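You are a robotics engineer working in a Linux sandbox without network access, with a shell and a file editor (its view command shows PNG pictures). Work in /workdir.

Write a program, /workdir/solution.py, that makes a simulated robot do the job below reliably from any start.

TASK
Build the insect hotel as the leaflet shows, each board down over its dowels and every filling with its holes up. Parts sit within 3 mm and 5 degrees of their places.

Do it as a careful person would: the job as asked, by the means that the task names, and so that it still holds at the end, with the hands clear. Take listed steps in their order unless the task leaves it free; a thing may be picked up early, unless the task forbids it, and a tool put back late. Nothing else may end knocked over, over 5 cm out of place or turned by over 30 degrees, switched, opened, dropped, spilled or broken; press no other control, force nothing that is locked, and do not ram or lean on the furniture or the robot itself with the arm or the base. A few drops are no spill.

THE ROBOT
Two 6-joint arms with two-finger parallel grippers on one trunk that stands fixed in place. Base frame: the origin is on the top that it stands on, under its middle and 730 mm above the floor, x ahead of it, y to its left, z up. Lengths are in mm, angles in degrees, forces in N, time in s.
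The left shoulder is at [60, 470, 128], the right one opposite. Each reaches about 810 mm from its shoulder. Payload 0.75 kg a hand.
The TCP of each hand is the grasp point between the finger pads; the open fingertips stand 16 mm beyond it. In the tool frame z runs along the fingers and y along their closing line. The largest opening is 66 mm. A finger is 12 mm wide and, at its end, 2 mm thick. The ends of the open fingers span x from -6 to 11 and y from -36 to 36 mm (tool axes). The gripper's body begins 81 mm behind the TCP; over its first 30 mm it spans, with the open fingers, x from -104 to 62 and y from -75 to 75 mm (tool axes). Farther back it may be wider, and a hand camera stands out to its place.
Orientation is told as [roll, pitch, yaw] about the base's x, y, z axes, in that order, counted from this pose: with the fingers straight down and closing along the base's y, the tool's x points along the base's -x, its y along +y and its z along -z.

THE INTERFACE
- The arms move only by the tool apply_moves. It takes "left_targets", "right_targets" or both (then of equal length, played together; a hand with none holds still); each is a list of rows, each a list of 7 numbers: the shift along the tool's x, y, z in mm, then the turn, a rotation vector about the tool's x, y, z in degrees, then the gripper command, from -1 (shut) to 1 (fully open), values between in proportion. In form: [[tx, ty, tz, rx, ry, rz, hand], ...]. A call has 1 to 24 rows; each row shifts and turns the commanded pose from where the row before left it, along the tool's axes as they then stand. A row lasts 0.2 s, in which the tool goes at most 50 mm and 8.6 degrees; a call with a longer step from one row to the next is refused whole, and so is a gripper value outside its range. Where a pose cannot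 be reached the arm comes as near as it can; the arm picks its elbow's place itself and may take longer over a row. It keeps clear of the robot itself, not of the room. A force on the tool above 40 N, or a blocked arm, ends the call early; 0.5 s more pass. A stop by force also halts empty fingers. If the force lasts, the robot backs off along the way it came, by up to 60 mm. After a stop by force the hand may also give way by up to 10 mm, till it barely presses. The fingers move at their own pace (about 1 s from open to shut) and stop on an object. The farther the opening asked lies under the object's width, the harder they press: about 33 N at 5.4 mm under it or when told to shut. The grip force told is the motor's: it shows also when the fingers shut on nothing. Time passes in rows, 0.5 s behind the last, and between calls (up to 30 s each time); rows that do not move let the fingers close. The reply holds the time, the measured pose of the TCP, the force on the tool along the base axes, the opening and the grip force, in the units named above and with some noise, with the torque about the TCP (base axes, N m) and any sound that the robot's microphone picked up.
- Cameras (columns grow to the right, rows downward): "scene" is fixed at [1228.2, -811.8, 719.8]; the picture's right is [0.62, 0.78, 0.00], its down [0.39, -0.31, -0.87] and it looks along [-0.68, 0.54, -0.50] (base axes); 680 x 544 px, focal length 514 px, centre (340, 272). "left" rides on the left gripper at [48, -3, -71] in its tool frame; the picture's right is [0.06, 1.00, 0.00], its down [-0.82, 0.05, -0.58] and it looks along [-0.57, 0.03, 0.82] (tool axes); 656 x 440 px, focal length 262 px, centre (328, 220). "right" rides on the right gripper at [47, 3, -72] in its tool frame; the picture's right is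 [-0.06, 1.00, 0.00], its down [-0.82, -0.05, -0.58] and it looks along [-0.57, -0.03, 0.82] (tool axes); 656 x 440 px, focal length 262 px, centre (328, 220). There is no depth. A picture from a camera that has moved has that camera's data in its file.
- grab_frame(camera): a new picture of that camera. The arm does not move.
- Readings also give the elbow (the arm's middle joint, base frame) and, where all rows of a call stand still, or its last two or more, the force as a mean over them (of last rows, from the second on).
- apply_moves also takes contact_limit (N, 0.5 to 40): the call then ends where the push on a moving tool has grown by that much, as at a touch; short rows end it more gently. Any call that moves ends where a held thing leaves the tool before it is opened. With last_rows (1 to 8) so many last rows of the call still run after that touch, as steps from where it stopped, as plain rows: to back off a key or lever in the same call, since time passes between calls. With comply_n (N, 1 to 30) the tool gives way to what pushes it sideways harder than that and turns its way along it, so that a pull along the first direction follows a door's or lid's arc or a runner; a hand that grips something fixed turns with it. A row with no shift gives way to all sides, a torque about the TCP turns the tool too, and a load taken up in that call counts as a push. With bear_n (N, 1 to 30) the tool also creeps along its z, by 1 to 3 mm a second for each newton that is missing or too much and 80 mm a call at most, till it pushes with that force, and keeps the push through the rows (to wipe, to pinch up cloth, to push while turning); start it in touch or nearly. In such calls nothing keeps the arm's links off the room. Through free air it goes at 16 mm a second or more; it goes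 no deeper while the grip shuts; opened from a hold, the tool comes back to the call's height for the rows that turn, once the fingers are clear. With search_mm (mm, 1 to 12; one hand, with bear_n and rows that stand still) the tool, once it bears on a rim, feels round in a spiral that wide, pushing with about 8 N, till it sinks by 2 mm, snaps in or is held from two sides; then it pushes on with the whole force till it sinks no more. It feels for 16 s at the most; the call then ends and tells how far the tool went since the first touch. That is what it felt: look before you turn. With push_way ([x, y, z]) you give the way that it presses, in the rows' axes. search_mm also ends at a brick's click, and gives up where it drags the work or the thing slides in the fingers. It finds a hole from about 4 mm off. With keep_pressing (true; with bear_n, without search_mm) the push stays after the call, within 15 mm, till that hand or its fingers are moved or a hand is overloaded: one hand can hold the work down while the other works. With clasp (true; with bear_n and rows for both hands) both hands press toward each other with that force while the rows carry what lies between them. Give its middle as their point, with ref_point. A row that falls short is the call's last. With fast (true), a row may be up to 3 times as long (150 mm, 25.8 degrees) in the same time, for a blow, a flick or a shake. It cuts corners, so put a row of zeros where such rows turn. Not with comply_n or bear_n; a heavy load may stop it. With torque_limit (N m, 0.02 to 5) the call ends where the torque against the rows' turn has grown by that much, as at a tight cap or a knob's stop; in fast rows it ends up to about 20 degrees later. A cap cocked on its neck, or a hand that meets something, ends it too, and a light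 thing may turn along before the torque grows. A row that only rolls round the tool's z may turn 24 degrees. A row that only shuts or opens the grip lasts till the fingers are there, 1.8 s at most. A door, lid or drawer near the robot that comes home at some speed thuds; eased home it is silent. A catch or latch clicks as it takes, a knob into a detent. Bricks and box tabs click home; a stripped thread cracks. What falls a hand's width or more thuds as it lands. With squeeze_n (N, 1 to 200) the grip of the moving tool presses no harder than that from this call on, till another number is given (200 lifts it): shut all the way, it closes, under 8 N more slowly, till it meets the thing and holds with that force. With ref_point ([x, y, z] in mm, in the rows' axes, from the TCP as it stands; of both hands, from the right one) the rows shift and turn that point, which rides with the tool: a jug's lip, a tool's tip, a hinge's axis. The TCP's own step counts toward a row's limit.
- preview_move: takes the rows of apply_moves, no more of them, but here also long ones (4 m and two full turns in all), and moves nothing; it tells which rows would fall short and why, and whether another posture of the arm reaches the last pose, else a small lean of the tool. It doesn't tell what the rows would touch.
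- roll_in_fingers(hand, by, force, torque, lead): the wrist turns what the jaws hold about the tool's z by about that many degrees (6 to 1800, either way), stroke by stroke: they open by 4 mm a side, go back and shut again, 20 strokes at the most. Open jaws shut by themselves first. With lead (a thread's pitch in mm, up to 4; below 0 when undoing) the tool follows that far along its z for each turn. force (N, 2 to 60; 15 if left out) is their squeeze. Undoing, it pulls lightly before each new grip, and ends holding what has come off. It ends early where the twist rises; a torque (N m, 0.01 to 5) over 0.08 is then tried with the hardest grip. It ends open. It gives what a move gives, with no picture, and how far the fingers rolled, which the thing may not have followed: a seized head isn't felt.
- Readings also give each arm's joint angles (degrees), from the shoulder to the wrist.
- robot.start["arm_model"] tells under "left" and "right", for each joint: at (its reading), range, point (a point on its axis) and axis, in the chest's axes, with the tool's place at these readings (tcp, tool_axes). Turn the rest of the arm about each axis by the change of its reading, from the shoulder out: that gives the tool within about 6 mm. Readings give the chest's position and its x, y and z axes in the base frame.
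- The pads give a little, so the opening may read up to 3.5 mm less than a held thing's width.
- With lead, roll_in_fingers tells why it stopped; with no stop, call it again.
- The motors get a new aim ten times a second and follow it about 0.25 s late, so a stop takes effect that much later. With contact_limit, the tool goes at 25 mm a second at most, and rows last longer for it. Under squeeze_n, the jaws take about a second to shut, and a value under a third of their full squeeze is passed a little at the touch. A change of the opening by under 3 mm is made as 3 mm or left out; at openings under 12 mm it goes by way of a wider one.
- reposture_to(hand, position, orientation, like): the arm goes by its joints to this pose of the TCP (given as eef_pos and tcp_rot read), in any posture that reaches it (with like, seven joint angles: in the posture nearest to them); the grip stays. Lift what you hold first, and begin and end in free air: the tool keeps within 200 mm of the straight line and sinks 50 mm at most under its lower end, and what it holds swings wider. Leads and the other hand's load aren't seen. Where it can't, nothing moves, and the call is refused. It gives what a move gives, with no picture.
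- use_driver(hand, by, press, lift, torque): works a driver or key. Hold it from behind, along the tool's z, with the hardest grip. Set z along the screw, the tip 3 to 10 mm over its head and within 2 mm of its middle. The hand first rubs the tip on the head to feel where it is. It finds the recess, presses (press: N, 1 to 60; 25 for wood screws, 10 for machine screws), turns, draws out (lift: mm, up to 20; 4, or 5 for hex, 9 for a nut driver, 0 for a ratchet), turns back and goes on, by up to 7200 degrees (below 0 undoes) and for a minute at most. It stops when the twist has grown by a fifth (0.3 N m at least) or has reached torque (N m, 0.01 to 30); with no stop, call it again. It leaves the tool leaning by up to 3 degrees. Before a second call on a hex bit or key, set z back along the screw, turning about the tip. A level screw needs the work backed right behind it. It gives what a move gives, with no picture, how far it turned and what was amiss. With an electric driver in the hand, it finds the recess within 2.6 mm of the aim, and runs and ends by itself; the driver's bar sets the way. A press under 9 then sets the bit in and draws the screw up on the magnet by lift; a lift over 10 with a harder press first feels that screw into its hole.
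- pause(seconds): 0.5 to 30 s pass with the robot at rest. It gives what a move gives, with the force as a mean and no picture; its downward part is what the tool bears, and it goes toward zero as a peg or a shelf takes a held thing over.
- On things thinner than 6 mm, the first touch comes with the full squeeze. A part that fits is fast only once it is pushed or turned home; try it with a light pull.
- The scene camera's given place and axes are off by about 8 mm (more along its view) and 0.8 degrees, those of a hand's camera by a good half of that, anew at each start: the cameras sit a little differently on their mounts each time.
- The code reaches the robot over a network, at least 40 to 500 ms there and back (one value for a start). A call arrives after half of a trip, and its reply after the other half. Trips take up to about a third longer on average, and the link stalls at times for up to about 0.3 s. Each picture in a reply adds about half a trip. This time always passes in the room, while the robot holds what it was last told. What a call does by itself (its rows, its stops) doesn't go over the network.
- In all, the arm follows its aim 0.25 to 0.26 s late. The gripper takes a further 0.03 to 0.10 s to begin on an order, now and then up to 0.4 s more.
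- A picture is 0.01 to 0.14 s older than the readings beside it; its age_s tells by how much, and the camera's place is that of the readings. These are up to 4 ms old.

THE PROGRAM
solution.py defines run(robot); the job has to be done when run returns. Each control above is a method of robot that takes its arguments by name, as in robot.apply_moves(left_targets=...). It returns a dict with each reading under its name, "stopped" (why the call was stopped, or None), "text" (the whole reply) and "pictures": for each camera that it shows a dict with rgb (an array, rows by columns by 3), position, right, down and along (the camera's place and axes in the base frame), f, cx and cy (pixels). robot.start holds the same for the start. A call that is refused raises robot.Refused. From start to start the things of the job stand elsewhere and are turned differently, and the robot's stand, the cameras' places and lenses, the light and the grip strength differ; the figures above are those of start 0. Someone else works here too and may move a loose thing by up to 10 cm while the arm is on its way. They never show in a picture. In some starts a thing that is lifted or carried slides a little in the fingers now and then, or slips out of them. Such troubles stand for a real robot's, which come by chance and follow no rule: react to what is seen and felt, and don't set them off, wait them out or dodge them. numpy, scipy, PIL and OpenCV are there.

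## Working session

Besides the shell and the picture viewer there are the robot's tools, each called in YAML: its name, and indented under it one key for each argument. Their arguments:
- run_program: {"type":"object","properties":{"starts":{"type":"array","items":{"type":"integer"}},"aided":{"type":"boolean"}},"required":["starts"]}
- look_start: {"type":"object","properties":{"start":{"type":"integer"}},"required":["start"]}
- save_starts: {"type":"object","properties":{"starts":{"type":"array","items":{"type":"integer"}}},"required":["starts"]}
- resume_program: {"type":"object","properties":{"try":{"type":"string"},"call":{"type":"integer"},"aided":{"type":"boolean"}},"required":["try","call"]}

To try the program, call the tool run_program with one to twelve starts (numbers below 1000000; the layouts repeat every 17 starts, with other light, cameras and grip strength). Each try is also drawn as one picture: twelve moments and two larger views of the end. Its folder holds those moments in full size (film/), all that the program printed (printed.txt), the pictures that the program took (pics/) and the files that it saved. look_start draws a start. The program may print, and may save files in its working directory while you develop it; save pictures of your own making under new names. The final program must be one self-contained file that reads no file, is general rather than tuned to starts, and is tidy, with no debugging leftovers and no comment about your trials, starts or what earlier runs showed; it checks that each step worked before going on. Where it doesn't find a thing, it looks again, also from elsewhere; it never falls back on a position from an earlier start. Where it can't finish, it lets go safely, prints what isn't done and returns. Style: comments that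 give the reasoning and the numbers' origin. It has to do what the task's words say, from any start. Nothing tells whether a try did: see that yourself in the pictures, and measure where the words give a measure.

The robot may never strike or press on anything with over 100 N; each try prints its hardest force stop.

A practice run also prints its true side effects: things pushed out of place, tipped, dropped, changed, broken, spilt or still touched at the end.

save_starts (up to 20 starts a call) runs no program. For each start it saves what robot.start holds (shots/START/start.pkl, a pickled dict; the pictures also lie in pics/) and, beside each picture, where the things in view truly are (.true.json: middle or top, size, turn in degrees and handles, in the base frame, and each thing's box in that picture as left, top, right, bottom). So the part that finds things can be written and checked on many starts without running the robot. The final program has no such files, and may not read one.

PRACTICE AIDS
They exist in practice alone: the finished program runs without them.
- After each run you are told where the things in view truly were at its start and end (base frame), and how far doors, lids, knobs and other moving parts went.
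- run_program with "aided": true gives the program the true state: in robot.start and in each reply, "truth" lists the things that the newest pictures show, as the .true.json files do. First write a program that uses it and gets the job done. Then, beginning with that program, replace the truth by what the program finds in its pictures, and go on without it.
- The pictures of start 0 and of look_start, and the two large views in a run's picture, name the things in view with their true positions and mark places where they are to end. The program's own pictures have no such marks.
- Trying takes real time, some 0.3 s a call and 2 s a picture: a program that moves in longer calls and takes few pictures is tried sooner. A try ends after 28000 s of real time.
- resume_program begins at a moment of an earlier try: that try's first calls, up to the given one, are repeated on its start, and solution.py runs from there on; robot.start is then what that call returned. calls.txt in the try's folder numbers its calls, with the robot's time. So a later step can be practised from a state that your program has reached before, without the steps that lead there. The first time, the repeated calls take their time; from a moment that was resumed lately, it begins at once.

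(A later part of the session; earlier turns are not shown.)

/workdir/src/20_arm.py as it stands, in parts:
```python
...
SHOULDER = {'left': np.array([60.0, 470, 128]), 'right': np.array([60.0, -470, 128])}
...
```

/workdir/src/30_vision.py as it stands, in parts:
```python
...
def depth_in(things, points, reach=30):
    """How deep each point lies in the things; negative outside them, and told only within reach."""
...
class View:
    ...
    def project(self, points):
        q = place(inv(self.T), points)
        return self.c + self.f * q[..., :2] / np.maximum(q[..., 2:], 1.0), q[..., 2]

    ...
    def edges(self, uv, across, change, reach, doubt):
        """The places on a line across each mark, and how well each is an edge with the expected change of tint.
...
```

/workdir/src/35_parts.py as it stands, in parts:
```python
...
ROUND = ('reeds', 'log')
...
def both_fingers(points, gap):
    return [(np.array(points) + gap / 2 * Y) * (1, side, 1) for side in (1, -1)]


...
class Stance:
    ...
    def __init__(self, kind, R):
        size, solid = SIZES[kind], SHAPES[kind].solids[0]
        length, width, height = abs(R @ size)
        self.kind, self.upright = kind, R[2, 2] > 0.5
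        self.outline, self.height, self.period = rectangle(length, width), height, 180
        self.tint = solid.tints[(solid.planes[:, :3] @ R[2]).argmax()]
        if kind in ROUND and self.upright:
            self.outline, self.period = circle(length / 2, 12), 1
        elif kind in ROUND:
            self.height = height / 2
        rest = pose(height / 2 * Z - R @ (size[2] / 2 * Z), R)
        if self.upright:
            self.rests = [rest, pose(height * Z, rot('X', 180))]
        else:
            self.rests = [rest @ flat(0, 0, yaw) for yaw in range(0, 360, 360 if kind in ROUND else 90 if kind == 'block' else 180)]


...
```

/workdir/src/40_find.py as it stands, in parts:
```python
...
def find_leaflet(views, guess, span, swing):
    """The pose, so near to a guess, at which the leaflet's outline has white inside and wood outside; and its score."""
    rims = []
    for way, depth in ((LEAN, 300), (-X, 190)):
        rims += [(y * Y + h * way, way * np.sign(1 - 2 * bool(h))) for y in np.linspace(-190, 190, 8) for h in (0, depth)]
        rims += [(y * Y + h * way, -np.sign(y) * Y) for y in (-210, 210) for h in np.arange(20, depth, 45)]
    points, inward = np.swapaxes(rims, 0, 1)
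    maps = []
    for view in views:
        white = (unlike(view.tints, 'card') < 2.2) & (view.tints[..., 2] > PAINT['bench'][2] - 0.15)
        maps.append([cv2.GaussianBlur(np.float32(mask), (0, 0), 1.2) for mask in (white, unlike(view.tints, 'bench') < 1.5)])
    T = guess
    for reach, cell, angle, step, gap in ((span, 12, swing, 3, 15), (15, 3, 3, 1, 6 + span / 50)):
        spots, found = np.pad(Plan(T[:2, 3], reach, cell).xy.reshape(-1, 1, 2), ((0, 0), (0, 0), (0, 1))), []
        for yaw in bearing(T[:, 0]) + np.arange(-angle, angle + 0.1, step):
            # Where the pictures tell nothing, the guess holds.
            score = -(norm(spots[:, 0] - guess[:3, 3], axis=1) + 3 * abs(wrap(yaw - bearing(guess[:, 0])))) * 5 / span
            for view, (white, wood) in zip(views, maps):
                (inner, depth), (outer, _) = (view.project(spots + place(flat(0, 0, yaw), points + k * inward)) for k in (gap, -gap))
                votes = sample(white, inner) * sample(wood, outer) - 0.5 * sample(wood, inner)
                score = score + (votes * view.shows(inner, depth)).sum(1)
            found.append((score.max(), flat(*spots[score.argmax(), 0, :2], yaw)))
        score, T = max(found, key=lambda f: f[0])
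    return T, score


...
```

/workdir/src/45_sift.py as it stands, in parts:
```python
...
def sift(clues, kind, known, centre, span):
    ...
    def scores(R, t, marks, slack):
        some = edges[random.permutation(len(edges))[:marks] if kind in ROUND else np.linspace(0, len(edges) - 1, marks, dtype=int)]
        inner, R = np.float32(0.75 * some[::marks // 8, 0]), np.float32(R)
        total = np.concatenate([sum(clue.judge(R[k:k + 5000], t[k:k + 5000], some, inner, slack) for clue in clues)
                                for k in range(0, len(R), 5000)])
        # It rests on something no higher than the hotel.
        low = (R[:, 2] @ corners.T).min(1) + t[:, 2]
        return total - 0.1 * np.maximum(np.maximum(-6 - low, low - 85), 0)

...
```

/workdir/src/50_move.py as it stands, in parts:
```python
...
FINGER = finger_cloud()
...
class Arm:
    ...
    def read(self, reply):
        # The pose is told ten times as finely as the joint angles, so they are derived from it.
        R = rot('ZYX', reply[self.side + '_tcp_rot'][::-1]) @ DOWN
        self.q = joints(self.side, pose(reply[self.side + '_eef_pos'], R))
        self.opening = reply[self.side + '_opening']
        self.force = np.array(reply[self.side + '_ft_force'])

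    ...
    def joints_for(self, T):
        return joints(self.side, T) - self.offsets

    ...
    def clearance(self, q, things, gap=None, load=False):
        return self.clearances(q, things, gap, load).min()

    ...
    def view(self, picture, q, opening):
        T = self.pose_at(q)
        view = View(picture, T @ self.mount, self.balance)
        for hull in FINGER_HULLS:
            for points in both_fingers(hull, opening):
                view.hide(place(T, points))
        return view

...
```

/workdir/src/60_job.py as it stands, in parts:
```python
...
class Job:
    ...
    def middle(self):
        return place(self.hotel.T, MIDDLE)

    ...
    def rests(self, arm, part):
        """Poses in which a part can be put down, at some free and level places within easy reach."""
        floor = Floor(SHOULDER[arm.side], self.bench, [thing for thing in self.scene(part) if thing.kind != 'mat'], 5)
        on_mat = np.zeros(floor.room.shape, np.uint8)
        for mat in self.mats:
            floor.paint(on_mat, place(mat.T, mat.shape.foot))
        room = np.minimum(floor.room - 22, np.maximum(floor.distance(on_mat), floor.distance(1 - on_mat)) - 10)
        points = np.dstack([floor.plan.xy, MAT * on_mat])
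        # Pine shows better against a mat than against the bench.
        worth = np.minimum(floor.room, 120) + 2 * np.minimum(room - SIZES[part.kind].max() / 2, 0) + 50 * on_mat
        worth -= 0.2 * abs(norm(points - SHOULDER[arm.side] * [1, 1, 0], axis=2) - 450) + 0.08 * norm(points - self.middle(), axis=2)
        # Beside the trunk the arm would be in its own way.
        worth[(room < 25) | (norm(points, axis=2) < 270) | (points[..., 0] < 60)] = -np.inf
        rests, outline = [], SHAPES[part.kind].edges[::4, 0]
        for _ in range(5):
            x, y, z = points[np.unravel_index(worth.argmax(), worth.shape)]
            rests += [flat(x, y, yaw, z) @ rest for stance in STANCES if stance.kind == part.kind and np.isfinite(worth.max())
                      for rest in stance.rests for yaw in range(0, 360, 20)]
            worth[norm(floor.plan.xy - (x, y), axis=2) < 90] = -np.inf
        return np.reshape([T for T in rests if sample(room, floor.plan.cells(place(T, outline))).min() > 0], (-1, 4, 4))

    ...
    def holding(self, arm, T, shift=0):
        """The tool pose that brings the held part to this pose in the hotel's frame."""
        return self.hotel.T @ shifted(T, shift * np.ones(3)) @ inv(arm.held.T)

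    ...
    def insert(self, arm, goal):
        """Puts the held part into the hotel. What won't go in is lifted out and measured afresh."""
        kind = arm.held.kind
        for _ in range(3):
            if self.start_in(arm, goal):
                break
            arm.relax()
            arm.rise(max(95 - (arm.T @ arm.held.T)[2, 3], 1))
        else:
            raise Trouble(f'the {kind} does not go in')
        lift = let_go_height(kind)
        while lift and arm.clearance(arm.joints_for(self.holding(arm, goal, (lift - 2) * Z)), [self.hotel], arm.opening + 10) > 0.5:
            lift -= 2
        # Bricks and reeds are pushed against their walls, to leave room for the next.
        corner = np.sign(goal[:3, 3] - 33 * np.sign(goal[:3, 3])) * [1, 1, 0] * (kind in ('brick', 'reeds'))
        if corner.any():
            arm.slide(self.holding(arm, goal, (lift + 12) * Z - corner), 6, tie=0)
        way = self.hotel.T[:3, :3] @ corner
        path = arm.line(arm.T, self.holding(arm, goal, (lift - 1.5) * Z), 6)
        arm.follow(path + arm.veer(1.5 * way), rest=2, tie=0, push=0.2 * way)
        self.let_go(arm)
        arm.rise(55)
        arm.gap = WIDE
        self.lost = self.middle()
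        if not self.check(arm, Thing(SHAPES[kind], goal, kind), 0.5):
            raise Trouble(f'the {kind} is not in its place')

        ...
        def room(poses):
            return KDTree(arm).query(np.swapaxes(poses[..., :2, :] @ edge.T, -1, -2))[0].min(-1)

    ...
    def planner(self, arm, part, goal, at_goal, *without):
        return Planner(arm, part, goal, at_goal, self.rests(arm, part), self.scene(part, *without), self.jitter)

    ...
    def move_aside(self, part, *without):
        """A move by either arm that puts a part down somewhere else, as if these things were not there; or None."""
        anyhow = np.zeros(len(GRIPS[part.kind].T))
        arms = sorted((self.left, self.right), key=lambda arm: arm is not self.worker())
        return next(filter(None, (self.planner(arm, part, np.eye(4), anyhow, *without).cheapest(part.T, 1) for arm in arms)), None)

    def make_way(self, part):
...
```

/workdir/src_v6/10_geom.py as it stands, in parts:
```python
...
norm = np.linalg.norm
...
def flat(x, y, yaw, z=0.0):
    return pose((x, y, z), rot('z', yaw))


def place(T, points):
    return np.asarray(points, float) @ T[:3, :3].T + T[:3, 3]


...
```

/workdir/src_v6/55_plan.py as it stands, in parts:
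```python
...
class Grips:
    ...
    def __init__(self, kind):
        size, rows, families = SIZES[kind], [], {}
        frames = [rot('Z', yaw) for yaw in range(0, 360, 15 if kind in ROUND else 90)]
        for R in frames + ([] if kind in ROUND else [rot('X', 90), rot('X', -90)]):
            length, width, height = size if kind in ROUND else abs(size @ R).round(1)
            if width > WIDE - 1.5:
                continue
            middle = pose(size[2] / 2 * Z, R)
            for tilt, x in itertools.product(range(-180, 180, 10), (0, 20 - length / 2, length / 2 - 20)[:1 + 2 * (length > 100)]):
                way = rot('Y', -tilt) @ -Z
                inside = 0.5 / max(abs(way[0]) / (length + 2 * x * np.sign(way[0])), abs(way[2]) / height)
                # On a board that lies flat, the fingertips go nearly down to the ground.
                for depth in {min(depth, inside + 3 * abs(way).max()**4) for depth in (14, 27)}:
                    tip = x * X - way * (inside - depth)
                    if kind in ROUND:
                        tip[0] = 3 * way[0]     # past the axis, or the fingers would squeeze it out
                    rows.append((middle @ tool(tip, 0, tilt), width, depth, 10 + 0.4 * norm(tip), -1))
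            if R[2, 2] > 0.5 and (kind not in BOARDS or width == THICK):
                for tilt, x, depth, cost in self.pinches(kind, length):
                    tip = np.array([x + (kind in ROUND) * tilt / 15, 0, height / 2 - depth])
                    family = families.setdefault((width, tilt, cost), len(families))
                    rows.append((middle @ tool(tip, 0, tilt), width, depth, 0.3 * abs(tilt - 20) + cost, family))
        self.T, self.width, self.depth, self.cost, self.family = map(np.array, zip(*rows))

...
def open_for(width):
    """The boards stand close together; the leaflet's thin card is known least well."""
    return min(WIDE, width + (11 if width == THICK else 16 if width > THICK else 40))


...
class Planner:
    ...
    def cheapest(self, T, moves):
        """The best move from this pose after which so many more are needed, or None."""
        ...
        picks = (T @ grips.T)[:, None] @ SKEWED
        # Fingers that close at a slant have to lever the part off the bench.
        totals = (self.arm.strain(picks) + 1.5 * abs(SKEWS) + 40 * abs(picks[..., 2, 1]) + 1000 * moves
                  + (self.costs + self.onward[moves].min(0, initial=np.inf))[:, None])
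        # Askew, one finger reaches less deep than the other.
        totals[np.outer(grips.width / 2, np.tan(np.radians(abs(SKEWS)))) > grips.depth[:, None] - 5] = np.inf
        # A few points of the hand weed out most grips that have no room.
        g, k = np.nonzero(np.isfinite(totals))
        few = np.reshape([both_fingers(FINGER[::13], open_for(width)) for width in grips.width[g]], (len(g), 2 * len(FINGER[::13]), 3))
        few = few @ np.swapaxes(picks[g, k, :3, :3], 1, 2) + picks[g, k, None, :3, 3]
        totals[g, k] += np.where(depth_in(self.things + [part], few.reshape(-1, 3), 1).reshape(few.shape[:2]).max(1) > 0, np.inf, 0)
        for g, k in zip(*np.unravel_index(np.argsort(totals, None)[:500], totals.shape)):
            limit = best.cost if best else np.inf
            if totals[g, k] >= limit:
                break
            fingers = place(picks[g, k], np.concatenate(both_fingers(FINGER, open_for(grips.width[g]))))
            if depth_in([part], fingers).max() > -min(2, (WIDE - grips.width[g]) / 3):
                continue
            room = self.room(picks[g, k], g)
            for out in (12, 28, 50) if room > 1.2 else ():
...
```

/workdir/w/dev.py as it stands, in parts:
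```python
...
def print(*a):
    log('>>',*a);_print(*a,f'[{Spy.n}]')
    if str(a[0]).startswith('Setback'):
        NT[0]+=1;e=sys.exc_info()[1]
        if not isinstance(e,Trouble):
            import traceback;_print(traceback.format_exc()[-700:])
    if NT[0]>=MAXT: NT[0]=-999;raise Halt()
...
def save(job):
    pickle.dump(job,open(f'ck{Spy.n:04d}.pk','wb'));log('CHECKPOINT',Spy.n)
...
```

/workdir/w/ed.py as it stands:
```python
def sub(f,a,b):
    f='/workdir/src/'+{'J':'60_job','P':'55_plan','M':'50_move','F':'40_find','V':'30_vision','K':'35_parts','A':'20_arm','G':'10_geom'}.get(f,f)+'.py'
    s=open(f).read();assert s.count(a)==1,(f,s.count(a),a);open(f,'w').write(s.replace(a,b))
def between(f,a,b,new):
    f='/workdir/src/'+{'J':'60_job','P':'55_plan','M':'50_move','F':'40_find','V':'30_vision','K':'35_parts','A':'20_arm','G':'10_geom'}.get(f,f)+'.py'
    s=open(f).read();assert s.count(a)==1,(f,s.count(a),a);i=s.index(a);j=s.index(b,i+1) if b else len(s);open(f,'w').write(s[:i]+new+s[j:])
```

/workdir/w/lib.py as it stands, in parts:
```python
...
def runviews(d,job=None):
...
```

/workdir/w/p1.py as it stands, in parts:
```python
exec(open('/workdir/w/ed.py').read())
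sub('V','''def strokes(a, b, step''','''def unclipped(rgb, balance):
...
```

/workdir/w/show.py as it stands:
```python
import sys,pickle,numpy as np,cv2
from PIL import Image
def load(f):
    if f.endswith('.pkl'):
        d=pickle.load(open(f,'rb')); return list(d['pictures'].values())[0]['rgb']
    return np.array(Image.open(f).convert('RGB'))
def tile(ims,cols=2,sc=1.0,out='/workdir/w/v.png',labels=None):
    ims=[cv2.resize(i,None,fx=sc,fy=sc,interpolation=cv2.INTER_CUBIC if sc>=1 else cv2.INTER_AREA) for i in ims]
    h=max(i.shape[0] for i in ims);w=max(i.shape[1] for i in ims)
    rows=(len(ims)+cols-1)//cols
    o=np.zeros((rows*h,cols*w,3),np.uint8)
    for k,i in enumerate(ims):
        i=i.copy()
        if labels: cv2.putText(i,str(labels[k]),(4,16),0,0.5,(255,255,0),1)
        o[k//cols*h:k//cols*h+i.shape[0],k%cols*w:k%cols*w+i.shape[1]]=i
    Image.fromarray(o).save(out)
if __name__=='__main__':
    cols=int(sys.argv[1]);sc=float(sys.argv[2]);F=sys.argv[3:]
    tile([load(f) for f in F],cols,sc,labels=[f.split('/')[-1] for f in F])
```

```bash
cd /workdir; cat > /tmp/e.py <<'EOF'
exec(open('/workdir/w/ed.py').read())
sub('K',"""            self.rests = [rest @ flat(0, 0, yaw) for yaw in range(0, 360, 360 if kind in ROUND else 90 if kind == 'block' else 180)]
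""","""            step = 360 if kind in ROUND else 90 if kind == 'block' else 180
            self.rests = [rest @ flat(0, 0, yaw) for yaw in range(0, 360, step)]
""")
sub('F',"""                (inner, depth), (outer, _) = (view.project(spots + place(flat(0, 0, yaw), points + k * inward)) for k in (gap, -gap))
""","""                inner, depth = view.project(spots + place(flat(0, 0, yaw), points + gap * inward))
                outer, _ = view.project(spots + place(flat(0, 0, yaw), points - gap * inward))
""")
sub('45_sift',"""        some = edges[random.permutation(len(edges))[:marks] if kind in ROUND else np.linspace(0, len(edges) - 1, marks, dtype=int)]
""","""        evenly = np.linspace(0, len(edges) - 1, marks, dtype=int)
        some = edges[random.permutation(len(edges))[:marks] if kind in ROUND else evenly]
""")
sub('P',"""            for tilt, x in itertools.product(range(-180, 180, 10), (0, 20 - length / 2, length / 2 - 20)[:1 + 2 * (length > 100)]):
""","""            spots = (0, 20 - length / 2, length / 2 - 20) if length > 100 else (0,)
            for tilt, x in itertools.product(range(-180, 180, 10), spots):
""")
sub('P',"""        few = np.reshape([both_fingers(FINGER[::13], open_for(width)) for width in grips.width[g]], (len(g), 2 * len(FINGER[::13]), 3))
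""","""        coarse = FINGER[::13]
        few = np.reshape([both_fingers(coarse, open_for(width)) for width in grips.width[g]], (len(g), 2 * len(coarse), 3))
""")
sub('P',"""        totals[g, k] += np.where(depth_in(self.things + [part], few.reshape(-1, 3), 1).reshape(few.shape[:2]).max(1) > 0, np.inf, 0)
""","""        depths = depth_in(self.things + [part], few.reshape(-1, 3), 1).reshape(few.shape[:2])
        totals[g, k] += np.where(depths.max(1) > 0, np.inf, 0)
""")
sub('J',"""        worth -= 0.2 * abs(norm(points - SHOULDER[arm.side] * [1, 1, 0], axis=2) - 450) + 0.08 * norm(points - self.middle(), axis=2)
""","""        worth -= 0.2 * abs(norm(points - SHOULDER[arm.side] * [1, 1, 0], axis=2) - 450)
        worth -= 0.08 * norm(points - self.middle(), axis=2)
""")
sub('J',"""        while lift and arm.clearance(arm.joints_for(self.holding(arm, goal, (lift - 2) * Z)), [self.hotel], arm.opening + 10) > 0.5:
            lift -= 2
""","""        # It is let go as low as the opening fingers find room.
        while lift:
            lower = arm.joints_for(self.holding(arm, goal, (lift - 2) * Z))
            if arm.clearance(lower, [self.hotel], arm.opening + 10) <= 0.5:
                break
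            lift -= 2
""")
sub('J',"""        return next(filter(None, (self.planner(arm, part, np.eye(4), anyhow, *without).cheapest(part.T, 1) for arm in arms)), None)
""","""        moves = (self.planner(arm, part, np.eye(4), anyhow, *without).cheapest(part.T, 1) for arm in arms)
        return next(filter(None, moves), None)
""")
EOF
python3 /tmp/e.py; awk 'length>130{print FILENAME": "FNR": "length}' src/*.py; cat w/e6.py; cat w/dev.py; cat w/lib.py | head -80
```

```text
# drop test: lets the held part fall at a random moment of its way
import zlib
DROP=dict(left=None,done=set(),rng=None,job=None)
_send=Arm.send
def send(s,aims,**k):
    if s.held and DROP['left'] is not None and sys._getframe(2).f_code.co_name!='rise':
        if len(aims)>DROP['left']:
            n=DROP['left'];DROP['left']=None
            if n: _send(s,aims[:n],**k)
            s.gap=min(WIDE,s.opening+12);_send(s,(list(aims[n:])+[aims[-1]]*3)[:3],**k);s.gap=0;_send(s,[s.aim])
            s.way,s.aim=np.zeros(6),s.q.copy();log('DROPPED',s.held.kind,s.T[:3,3]);_print('dropped',s.held.kind,s.T[:3,3].round(),Spy.n)
            raise Trouble('dropped')
        DROP['left']-=len(aims)
    return _send(s,aims,**k)
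Arm.send=send
_take2=Job.take
def take2(s,arm,part,g,k):
    DROP['left']=None;_take2(s,arm,part,g,k);n=len(s.built)
    rng=np.random.default_rng(int(abs(s.places[2][0])*1000)+n)
    if n not in DROP['done'] and rng.random()<(0.12 if n<9 else 0.4): DROP['left']=int(rng.integers(0,42))
    DROP['done'].add(n)
Job.take=take2
PDROP=0.6
_recover=Job.recover
def recover(s): save(s);_recover(s)
Job.recover=recover
_search=Job.search
def search(s,*a,**k):
    n=Spy.n;_search(s,*a,**k);log('SEARCHED',n,a[0],dict(s.missing(SIZES)));save(s)
    if 'truth' in Spy.last: log('TRUTH',[(t['name'][6:],t['centre'],t.get('tilt')) for t in Spy.last['truth'] if t.get('tilt',0)>5])
    log('BELIEF',[(t.kind,place(t.T,SIZES[t.kind][2]/2*Z).round().tolist(),round(np.degrees(np.arccos(t.T[2,2])))) for t in s.loose if t.T[2,2]<.99])
Job.search=search
_set=Job.set_down
def set_down(s,arm,T): log('SETDOWN',T[:3,3],T[:3,2],'way',(T@inv(arm.held.T))[:3,2]);_set(s,arm,T);save(s)
Job.set_down=set_down
_stir=Job.stir
def stir(s,p): print('STIR',p.kind);_stir(s,p)
Job.stir=stir
def run(robot):
    job,new=start(robot);t0=time.process_time()
    try:
        if not new:
            job.leaflet.shape=LEAFLET
            if job.arm.held or job.arm.gap==0: job.recover()
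        job.build()
    except SETBACKS as e: _print("FAILED",e)
    except Halt: _print('HALT',len(job.built));return
    try: _print('END',len(job.built),job.finish(),'calls',Spy.n,'cpu',round(time.process_time()-t0))
    except Halt: _print('HALT in finish')
TMAX=5200

# ===== dev harness =====
import pickle,sys,types,os,time
np.set_printoptions(suppress=True,precision=1,linewidth=190)
_m=types.ModuleType(__name__);_m.__dict__.update(globals());sys.modules[__name__]=_m
LOG=None
def log(*a):
    global LOG
    if LOG is None: LOG=open('log.txt','w',buffering=1)
    _print(f'[{Spy.n} {Spy.t:.0f}s]',*a,file=LOG)
_print=print
NT=[0]
def print(*a):
    log('>>',*a);_print(*a,f'[{Spy.n}]')
    if str(a[0]).startswith('Setback'):
        NT[0]+=1;e=sys.exc_info()[1]
        if not isinstance(e,Trouble):
            import traceback;_print(traceback.format_exc()[-700:])
    if NT[0]>=MAXT: NT[0]=-999;raise Halt()
class Halt(Exception): pass
VERBOSE=False
class Spy:
    n=0;t=0;over=False;last=None;said=set()
    def __init__(s,r): s.r=r;s.start=r.start;s.Refused=r.Refused
    def __getattr__(s,name):
        def f(**k):
            Spy.last=r=getattr(s.r,name)(**k);Spy.n+=1;Spy.t=r.get('clock',Spy.t)
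            if Spy.t>globals().get("TMAX",4200) and not Spy.over: Spy.over=True;raise Halt()
            extra=[l for l in r['text'].split('\n') if not l.startswith(('left_','right_','clock','chest','taken')) and 'joints allow' not in l and l not in Spy.said];Spy.said.update(l for l in extra if 'hardest' in l)
            if r.get('stopped') or extra: log('TEXT',r.get('stopped'),extra)
            return r
        return f
    def __reduce__(s): return (int,())
_m.Spy=Spy
def overlay(v,things,others=()):
    im=np.clip(v.rgb,0,255).astype('u1').copy()
    for t in things:
        P,uv,ac,ch=v.marks(t,[o for o in [*things,*others] if o is not t],True)
        if len(P):
            d,ok=v.seek(uv,ac,ch,2,0.4);ok=ok>.8
            for u,g in zip(uv,ok&(abs(d)<1)): cv2.circle(im,tuple((u*16).round().astype(int)),12,(0,255,0) if g else (255,0,255),-1,cv2.LINE_AA,4)
    return im
_refit=refit;_k=[0]
def refit(thing,views,others,spread,*a,**k):
    f=_refit(thing,views,others,spread,*a,**k);_k[0]+=1;name=f'{Spy.n:04d}_{_k[0]%10}'
    log('fit',name,thing.kind,offset(thing.T,f.T),f.count,round(f.share,2))
    os.makedirs('ov',exist_ok=True);cv2.imwrite(f'ov/{name}.jpg',overlay(views[-1],[Thing(thing.shape,f.T,thing.kind)],[o for o in others if o is not thing])[...,::-1])
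    return f
_follow=Arm.follow
def follow(s,path,*a,**k):
    r=_follow(s,path,*a,**k);log(s.side[0],sys._getframe(1).f_code.co_name,len(path),s.T[:3,3].round(),'err',twist_to(s.pose_at(path[-1]),s.T),'dq',(100*(s.q-path[-1])).round().astype(int),'F',s.force,'op',s.opening,r or '');return r
Arm.follow=follow
SHOTS=[]
_view=Arm.view
def _snap(s,_o=Arm.snap):
    r=_o(s);SHOTS.append((Spy.n,s.side,r[1].copy(),r[2],s.pose_at(r[1]),s.mount.copy(),s.balance.copy()));pickle.dump(SHOTS,open('shots.pk','wb'));return r
Arm.snap=_snap
_sink=Arm.sink
def sink(s,depth,*a):
    T=s.T;r=_sink(s,depth,*a);log(s.side[0],'sink',round(depth,1),r,twist_to(T,s.T),'F',s.force);return r
Arm.sink=sink
_grip=Arm.grip
def grip(s,gap,**k): _grip(s,gap,**k);log(s.side[0],'grip',round(gap,1),s.opening)
Arm.grip=grip
_persist=Job.persist
def persist(s,step):
    log('STEP',step.__name__,len(s.built));_persist(s,step);save(s)
    if step.__name__=='explore': _print('found',len(s.loose),dict(s.missing(SIZES)),len(s.mats))
    if len(s.built)>=globals().get('UPTO',99): raise Halt()
Job.persist=persist
_take=Job.take
def take(s,arm,part,g,k):
    G=GRIPS[part.kind];log('TAKE',part.kind,part.T[:3,3],part.T[:3,2],'grip',g,place(G.T[g],TIP),'way',(part.T@G.T[g])[:3,2],'skew',SKEWS[k],'fam',G.family[g]);_take(s,arm,part,g,k)
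Job.take=take
_aim=Job.aim
def aim(s,arm,*a,**k):
    r=_aim(s,arm,*a,**k);kind,goal=GOALS[s.todo[0]];P=inv(s.hotel.T)@arm.T@arm.held.T
    log('AIM foot',P[:3,3]-goal[:3,3],'up',np.degrees(P[:2,2]),'yaw',round(wrap(bearing(P[:,0])-bearing(goal[:,0]),90),1),'max',round(r,1));return r
Job.aim=aim
_measure=Job.measure
def measure(s,part,views):
    r=_measure(s,part,views);log('RESULT',sys._getframe(1).f_code.co_name,part.kind,offset(part.T,r[0].T),round(r[1],1),round(r[0].share,2));return r
Job.measure=measure
_hw=hole_worth
def hole_worth(*a):
    r=_hw(*a)
    if sys._getframe(1).f_code.co_name=='aim': log('holes',a[0].kind,r)
    return r
def save(job):
    pickle.dump(job,open(f'ck{Spy.n:04d}.pk','wb'));log('CHECKPOINT',Spy.n)
def start(robot):
    spy=Spy(robot);_m.__dict__.update(globals());sys.modules[__name__]=_m
    if robot.start.get('clock',9)<0.1 and len(robot.start.get('pictures',{}))==3: return Job(spy),True
    job=pickle.load(open(RESUME,'rb'));job.robot=job.left.robot=job.right.robot=spy;Spy.n=int(RESUME[-7:-3])
    if not hasattr(job,'todo'): job.todo=list(range(len(job.built),18))
    return job,False
if not hasattr(Thing,'faint'): Thing.faint=False
import sys,pickle,glob,time; sys.path.insert(0,'/workdir/w')
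for f in sorted(glob.glob('/workdir/src/*.py')): exec(compile(open(f).read(),f,'exec'))
import show
np.set_printoptions(suppress=True,precision=2,linewidth=170)
def overlay(v,things,others=(),gam=1.0):
    im=np.clip(255*(v.rgb/255)**gam,0,255).astype('u1').copy();im[v.hidden>0]//=2
    for t in things:
        P,uv,ac,ch=v.marks(t,[o for o in [*things,*others] if o is not t])
        if len(P):
            d,ok=v.seek(uv,ac,ch,2);ok=ok>.8
            for u,g in zip(uv,ok&(abs(d)<1)): cv2.circle(im,tuple((u*16).round().astype(int)),12,(0,255,0) if g else (255,0,255),-1,cv2.LINE_AA,4)
    return im
import json,os
from PIL import Image
class Spy: pass
def loadck(p):
    import types
    class U(pickle.Unpickler):
        def find_class(s,m,n):
            return globals()[n] if n in globals() and not m.startswith(('numpy','scipy','builtins')) else super().find_class(m,n)
    return U(open(p,'rb')).load()
def runviews(d,job=None):
    S=pickle.load(open(d+'/shots.pk','rb'));P=sorted((f for f in glob.glob(d+'/pics/*.png') if 'scene' not in f and '/000_' not in f),key=lambda f:int(f.split('/')[-1].split('_')[0]))[-len(S):]
    index={r[0]:(r,f) for r,f in zip(S,P)}
    class Lazy(dict):
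        def __getitem__(s,n):
            (n,side,q,op,T,mount,bal),f=index[n]
            j=json.load(open(f[:-3]+'json'));pic=dict(rgb=np.array(Image.open(f).convert('RGB')),f=j.get('f',261.7),cx=328,cy=220)
            if job: a=getattr(job,side);T=a.pose_at(q);mount=a.mount;bal=a.balance
            v=View(pic,T@mount,bal)
            for hull in FINGER_HULLS:
                for p in both_fingers(hull,op): v.hide(place(T,p))
            v.side=side;v.tool=T;v.opening=op;v.q=q;return v
        def items(s): return [(n,s[n]) for n in index]
        def values(s): return [s[n] for n in index]
    return Lazy.fromkeys(index) if False else (lambda d:(d.update(dict.fromkeys(index)),d)[1])(Lazy())
def truth(s):
    L=json.load(open(f'/workdir/shots/{s%17}/pics/000_scene.true.json'));return L if isinstance(L,list) else L['things']
BW={'side':2,'cross':2,'divider':2,'ceiling':1,'long roof':1,'short roof':1};FW=dict(block=2,brick=2,reeds=4,log=1)
def tell(found,s):
    L=truth(s)
    for t in found:
        c=place(t.T,SIZES[t.kind][2]/2*Z);m=min(L,key=lambda l:norm(l['centre']-c));d=c-m['centre']
        print(f"  {t.kind:10s}",c.round(),'tilt',round(np.degrees(np.arccos(t.T[2,2]))),np.round(t.score,2),(m['name'],d.round().tolist(),m['tilt']) if norm(d)<30 else '-')
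LAY=[0,1,2,3,4,6,7,8,9,10,11,12,13,14,15,16]
def rundir(s): return f"/workdir/runs/{'014' if s<9 else '015'}_start{s}"
def layout(s): return loadck(sorted(glob.glob(rundir(s)+'/ck*.pk'))[-1])
def topdown(job,extra=(),sc=0.36):
    im=np.full((int(900*sc),int(1150*sc),3),235,'u1');px=lambda p:(np.c_[575-p[:,1],800-p[:,0]]*sc).round().astype('i4')
    col=lambda t:tuple(int(c) for c in (lambda g:(np.exp(g+t[0]),np.exp(g),np.exp(g-t[1])))(t[2]/0.3))
    for t in [*job.mats,job.leaflet,POST,job.hotel,*job.loose]:
        if t:
          for so in t.shape.solids: h=cv2.convexHull(px(place(t.T,so.points)));cv2.fillConvexPoly(im,h,col(so.tints[np.argmax(so.planes[:,2])]));cv2.polylines(im,[h],True,(0,0,0))
    for P,c in extra: cv2.polylines(im,[px(np.array(P))],True,c)
    for sh in SHOULDER.values(): cv2.circle(im,tuple(px(sh[None])[0]),int(100*sc),(0,0,0));cv2.circle(im,tuple(px(sh[None])[0]),int(575*sc),(150,150,255))
    return im
Thing.faint=False
_loadck=loadck
def loadck(p):
    job=_loadck(p)
    for t in [job.hotel,job.leaflet,*job.mats,*job.loose,*job.built]:
        if t and not hasattr(t.shape,'extent'): t.shape.extent=max([norm(s.points,axis=1).max() for s in t.shape.solids],default=0)
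    return job
import re
def datasets():
    more=[d for d in sorted(glob.glob('/workdir/runs/0[3-9]?_start*')) if 'STEP explore' in open(d+'/log.txt').read() and 'STEP bring_hotel' in open(d+'/log.txt').read()]
    return [(s,rundir(s)) for s in LAY]+[(int(d.split('start')[1]),d) for d in more]
def explored(d):
    """job after prepare (balance redone), rack views, tray views"""
    cks=sorted(glob.glob(d+'/ck*.pk'));L=open(d+'/log.txt').read()
    n0=int((re.search(r'\[(\d+) \S+ STEP explore',L) or re.search(r'>> \d+ \[(\d+),',L))[1]);m=re.search(r'\[(\d+) \S+ STEP bring_hotel',L);n1=int(m[1]) if m else 10**6
    job=loadck([c for c in cks if int(c[-7:-3])<=n1][-1]);V=runviews(d,job)
    for arm in (job.right,job.left):
        arm.old=arm.balance;arm.balance=colour_cast([V[n] for n in V if n<=n0 and V[n].side==arm.side],Thing(BARE,job.hotel.T))
    views=[V[n] for n in V if n0<n<=n1];job.todo=list(range(18))
    return job,[v for v in views if v.side=='right'],[v for v in views if v.side=='left']
def centre_of(t): return place(t.T,SIZES[t.kind][2]/2*Z)
GROUND=pickle.load(open('/workdir/w/ground.pk','rb'))
def tilt_of(t): return np.degrees(np.arccos(np.clip(t.T[2,2],-1,1)))
def same(t,g,tol=14): return g[0]==t.kind and norm((g[1]-centre_of(t))*[1,1,.6])<tol and abs(np.sin(np.radians(g[2]))-np.sin(np.radians(tilt_of(t))))<.4
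```

```bash
cd /workdir; for s in 221 232 237; do echo == $s; grep -E "TAKE|SET|SEARCH|BELIEF|>>|DROPPED|RESULT|STEP" runs/039_start$s/log.txt | grep -A14 "DROPPED reeds" | cut -c1-200 | head -40; done; ls runs/039_start232 runs/039_start232/ov | head -60
```

```text
== 221
[1288 2739s] DROPPED reeds [343.9  88.1 118.7]
[1288 2739s] >> Setback with 13 parts built in: dropped
[1297 2762s] RESULT check reeds [-1.   0.4  5.5 -0.6 -0.2  0. ] 5.6 0.27
[1301 2771s] RESULT check reeds [-1.2 -0.7  6.9  0.   0.3 -0.3] 6.9 0.25
[1323 2858s] SEARCHED 1301 [343.9  88.1 118.7] {'reeds': 1}
[1323 2858s] BELIEF [('reeds', [294.0, 325.0, 21.0], 15)]
[1323 2858s] TAKE reeds [402.4 430.8  10. ] [ 0. -0.  1.] grip 75 [ 1.  0. 40.] way [ 0.2  0.  -1. ] skew 0 fam 3
[1355 2951s] RESULT check reeds [-0.2  0.3 10.2 -0.3 -0.1  0.1] 10.3 0.54
[1359 2961s] RESULT check reeds [-1.3  1.6  0.8  1.   1.   0.2] 0.9 0.45
[1359 2961s] >> Setback with 13 parts built in: the reeds is not in its place
[1366 2983s] RESULT check reeds [ 0.4 -0.4  1.4  0.3 -0.3  0. ] 1.5 0.46
[1370 2992s] RESULT check reeds [ 0.1 -2.1  0.2 -1.8 -0.5 -0. ] 0.4 0.36
[1391 3073s] SEARCHED 1370 [423.6  35.4  -0.8] {'reeds': 2}
[1391 3073s] BELIEF [('reeds', [294.0, 325.0, 21.0], 15)]
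[1391 3073s] TAKE reeds [515.4 208.5   6.8] [0. 0. 1.] grip 1962 [ 1.3 -0.3 40. ] way [ 0.3 -0.1 -0.9] skew 0 fam 4
== 232
[921 1603s] DROPPED reeds [401.8  56.9 140.5]
[921 1603s] >> Setback with 13 parts built in: dropped
[930 1622s] RESULT check reeds [-0.5 -0.6 -3.4 -1.7 -0.7  0.1] -3.2 0.38
[934 1629s] RESULT check reeds [ 0.1  2.4 -4.4  1.7 -1.2 -0. ] -4.2 0.36
[956 1700s] SEARCHED 934 [401.8  56.9 140.5] {'reeds': 1}
[956 1700s] BELIEF [('reeds', [731.0, 132.0, 13.0], 90)]
[956 1700s] TAKE reeds [414.9 165.    0.4] [0. 0. 1.] grip 1799 [ 1.2 -1.2 40. ] way [ 0.3 -0.2 -0.9] skew 0 fam 5
[986 1771s] RESULT check reeds [ 0.  -1.5 -1.2  1.   0.7  0.1] -1.0 0.2
[990 1785s] RESULT check reeds [-0.4 -0.2 -0.4 -1.1  0.9 -0.1] -0.3 0.23
[990 1785s] >> Setback with 13 parts built in: the reeds is not in its place
[997 1807s] RESULT check reeds [ 1.8 -2.3  1.3  0.7 -3.4 -0. ] 1.7 0.14
[1001 1818s] RESULT check reeds [-3.6 -3.5 -3.5 -0.1  0.5 -0.3] -3.4 0.13
[1023 1890s] SEARCHED 1001 [337.9  41.1  -0.1] {'reeds': 1}
[1023 1890s] BELIEF [('reeds', [731.0, 132.0, 13.0], 90), ('reeds', [403.0, 31.0, 69.0], 55)]
[1023 1890s] TAKE reeds [392.9  48.2  54.6] [ 0.4 -0.7  0.6] grip 705 [-1.3  2.2 25.5] way [-0.2 -0.2 -0.9] skew 0 fam -1
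--
[1141 2148s] DROPPED reeds [396.9 273.3 160.8]
[1141 2148s] >> Setback with 15 parts built in: dropped
[1169 2246s] SEARCHED 1146 [396.9 273.3 160.8] {'reeds': 1}
[1169 2246s] BELIEF [('reeds', [508.0, 225.0, 23.0], 91)]
[1169 2246s] TAKE reeds [532.3 221.4  23. ] [-1.   0.1 -0. ] grip 1557 [-0. -3. 40.] way [ 0.7 -0.1 -0.7] skew 0 fam 9
[1186 2304s] >> Setback with 15 parts built in: the hotel is not where it was
[1187 2308s] SETDOWN [570. 325.   9.] [0. 0. 1.] way [ 0.2 -0.7 -0.7]
[1202 2331s] TAKE reeds [570.  325.    9.2] [0. 0. 1.] grip 1962 [ 1.3 -0.3 40. ] way [ 0.3  0.  -0.9] skew 0 fam 4
[1229 2397s] RESULT check reeds [ 0.   0.1 -0.   0.   0.2  0.1] 0.0 0.45
[1233 2411s] RESULT check reeds [ 0.4 -2.   8.5  0.5  0.9  0. ] 8.7 0.51
[1244 2439s] RESULT check reeds [-0.3  0.4  2.1  0.5 -0.4  0.1] 2.2 0.46
[1248 2455s] RESULT check reeds [-0.9 -1.   7.4  1.3  0.7 -0.1] 7.6 0.45
[1248 2455s] >> Setback with 15 parts built in: the reeds is not in its place
[1255 2480s] RESULT check reeds [ 0.6 -1.2  9.9 -2.  -0.4 -0.4] 10.1 0.62
[1259 2496s] RESULT check reeds [ 0.9 -0.2  8.1 -2.  -1.5 -1. ] 8.4 0.52
== 237
[734 1337s] DROPPED reeds [450.2  11.8 118.3]
[734 1337s] >> Setback with 13 parts built in: dropped
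[743 1353s] RESULT check reeds [ 1.4  0.  -7.8 -0.3  1.4 -0.2] -7.6 0.52
[747 1361s] RESULT check reeds [-1.8 -0.8 -7.8 -1.8 -1.3 -0.3] -7.6 0.52
[759 1382s] SEARCHED 747 [450.2  11.8 118.3] {}
[759 1382s] BELIEF [('reeds', [679.0, 150.0, 12.0], 90), ('reeds', [338.0, 252.0, 11.0], 90)]
[759 1382s] >> STIR reeds
[773 1418s] RESULT check reeds [-2.4 -2.7  5.6 -1.6  1.4 -0. ] 5.9 0.2
[777 1428s] RESULT check reeds [-0.7 -0.9 -6.3 -0.1 -0.5 -0.1] -6.2 0.09
[797 1496s] SEARCHED 777 [481.9   1.5  12.3] {'reeds': 1}
[797 1496s] BELIEF [('reeds', [338.0, 252.0, 11.0], 90), ('reeds', [695.0, 148.0, 13.0], 95)]
[797 1496s] TAKE reeds [453.2 167.1   9.6] [0. 0. 1.] grip 1962 [ 1.3 -0.3 40. ] way [ 0.3 -0.1 -0.9] skew 0 fam 4
[855 1611s] RESULT check reeds [-1.6  0.3  2.2  1.   1.2 -0. ] 2.4 0.25
[859 1619s] RESULT check reeds [-6.3  1.9 21.7 -0.9  0.7  0.3] 21.8 0.26
[859 1619s] >> Setback with 13 parts built in: the reeds is not in its place
runs/039_start232:
calls.txt
ck0034.pk
ck0042.pk
ck0051.pk
ck0062.pk
ck0086.pk
ck0116.pk
ck0135.pk
ck0179.pk
ck0218.pk
ck0328.pk
ck0373.pk
ck0524.pk
ck0574.pk
ck0624.pk
ck0702.pk
ck0734.pk
ck0761.pk
ck0779.pk
ck0814.pk
ck0841.pk
ck0870.pk
ck0901.pk
ck0921.pk
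ck0956.pk
ck0990.pk
ck1023.pk
ck1043.pk
ck1087.pk
ck1130.pk
ck1141.pk
ck1169.pk
ck1186.pk
ck1200.pk
ck1248.pk
ck1281.pk
ck1302.pk
ck1326.pk
ck1349.pk
ck1373.pk
ck1396.pk
ck1420.pk
ck1437.pk
ck1458.pk
ck1480.pk
ck1502.pk
ck1523.pk
ck1548.pk
ck1572.pk
ck1595.pk
ck1619.pk
ck1642.pk
ck1650.pk
ck1664.pk
ck1678.pk
ck1717.pk
ck1750.pk
ck1771.pk
ck1795.pk
```

```bash
cd /workdir; ls runs/039_start221/ov | grep -E "^(129[0-9]|130[01])" ; ls runs/039_start232/ov | grep -E "^(092[6-9]|093[0-4])"; ls runs/039_start237/ov | grep -E "^(074[0-7])"; cat > /tmp/v.py <<'EOF'
exec(open('/workdir/w/lib.py').read())
ims=[]
for s,lo,hi in ((221,1289,1301),(232,922,934),(237,735,747)):
    d=f'/workdir/runs/039_start{s}';V=runviews(d)
    ns=[n for n in V if lo<=n<=hi];print(s,ns)
    for n in ns[-3:]:
        ims.append(np.clip(V[n].rgb,0,255).astype('u1')[20:340,130:530])
rows=[np.hstack(ims[i:i+3]) for i in range(0,9,3)]
Image.fromarray(np.vstack(rows)).save('/workdir/w/v.png')
EOF
export OMP_NUM_THREADS=1 OPENBLAS_NUM_THREADS=1; python3 /tmp/v.py
```

```text
1297_3.jpg
1297_4.jpg
1297_5.jpg
1301_6.jpg
1301_7.jpg
1301_8.jpg
0930_6.jpg
0930_7.jpg
0930_8.jpg
0934_0.jpg
0934_1.jpg
0934_9.jpg
0743_6.jpg
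0743_7.jpg
0743_8.jpg
0747_0.jpg
0747_1.jpg
0747_9.jpg
221 [1293, 1295, 1297, 1299, 1301]
232 [926, 928, 930, 932, 934]
237 [739, 741, 743, 745, 747]
```

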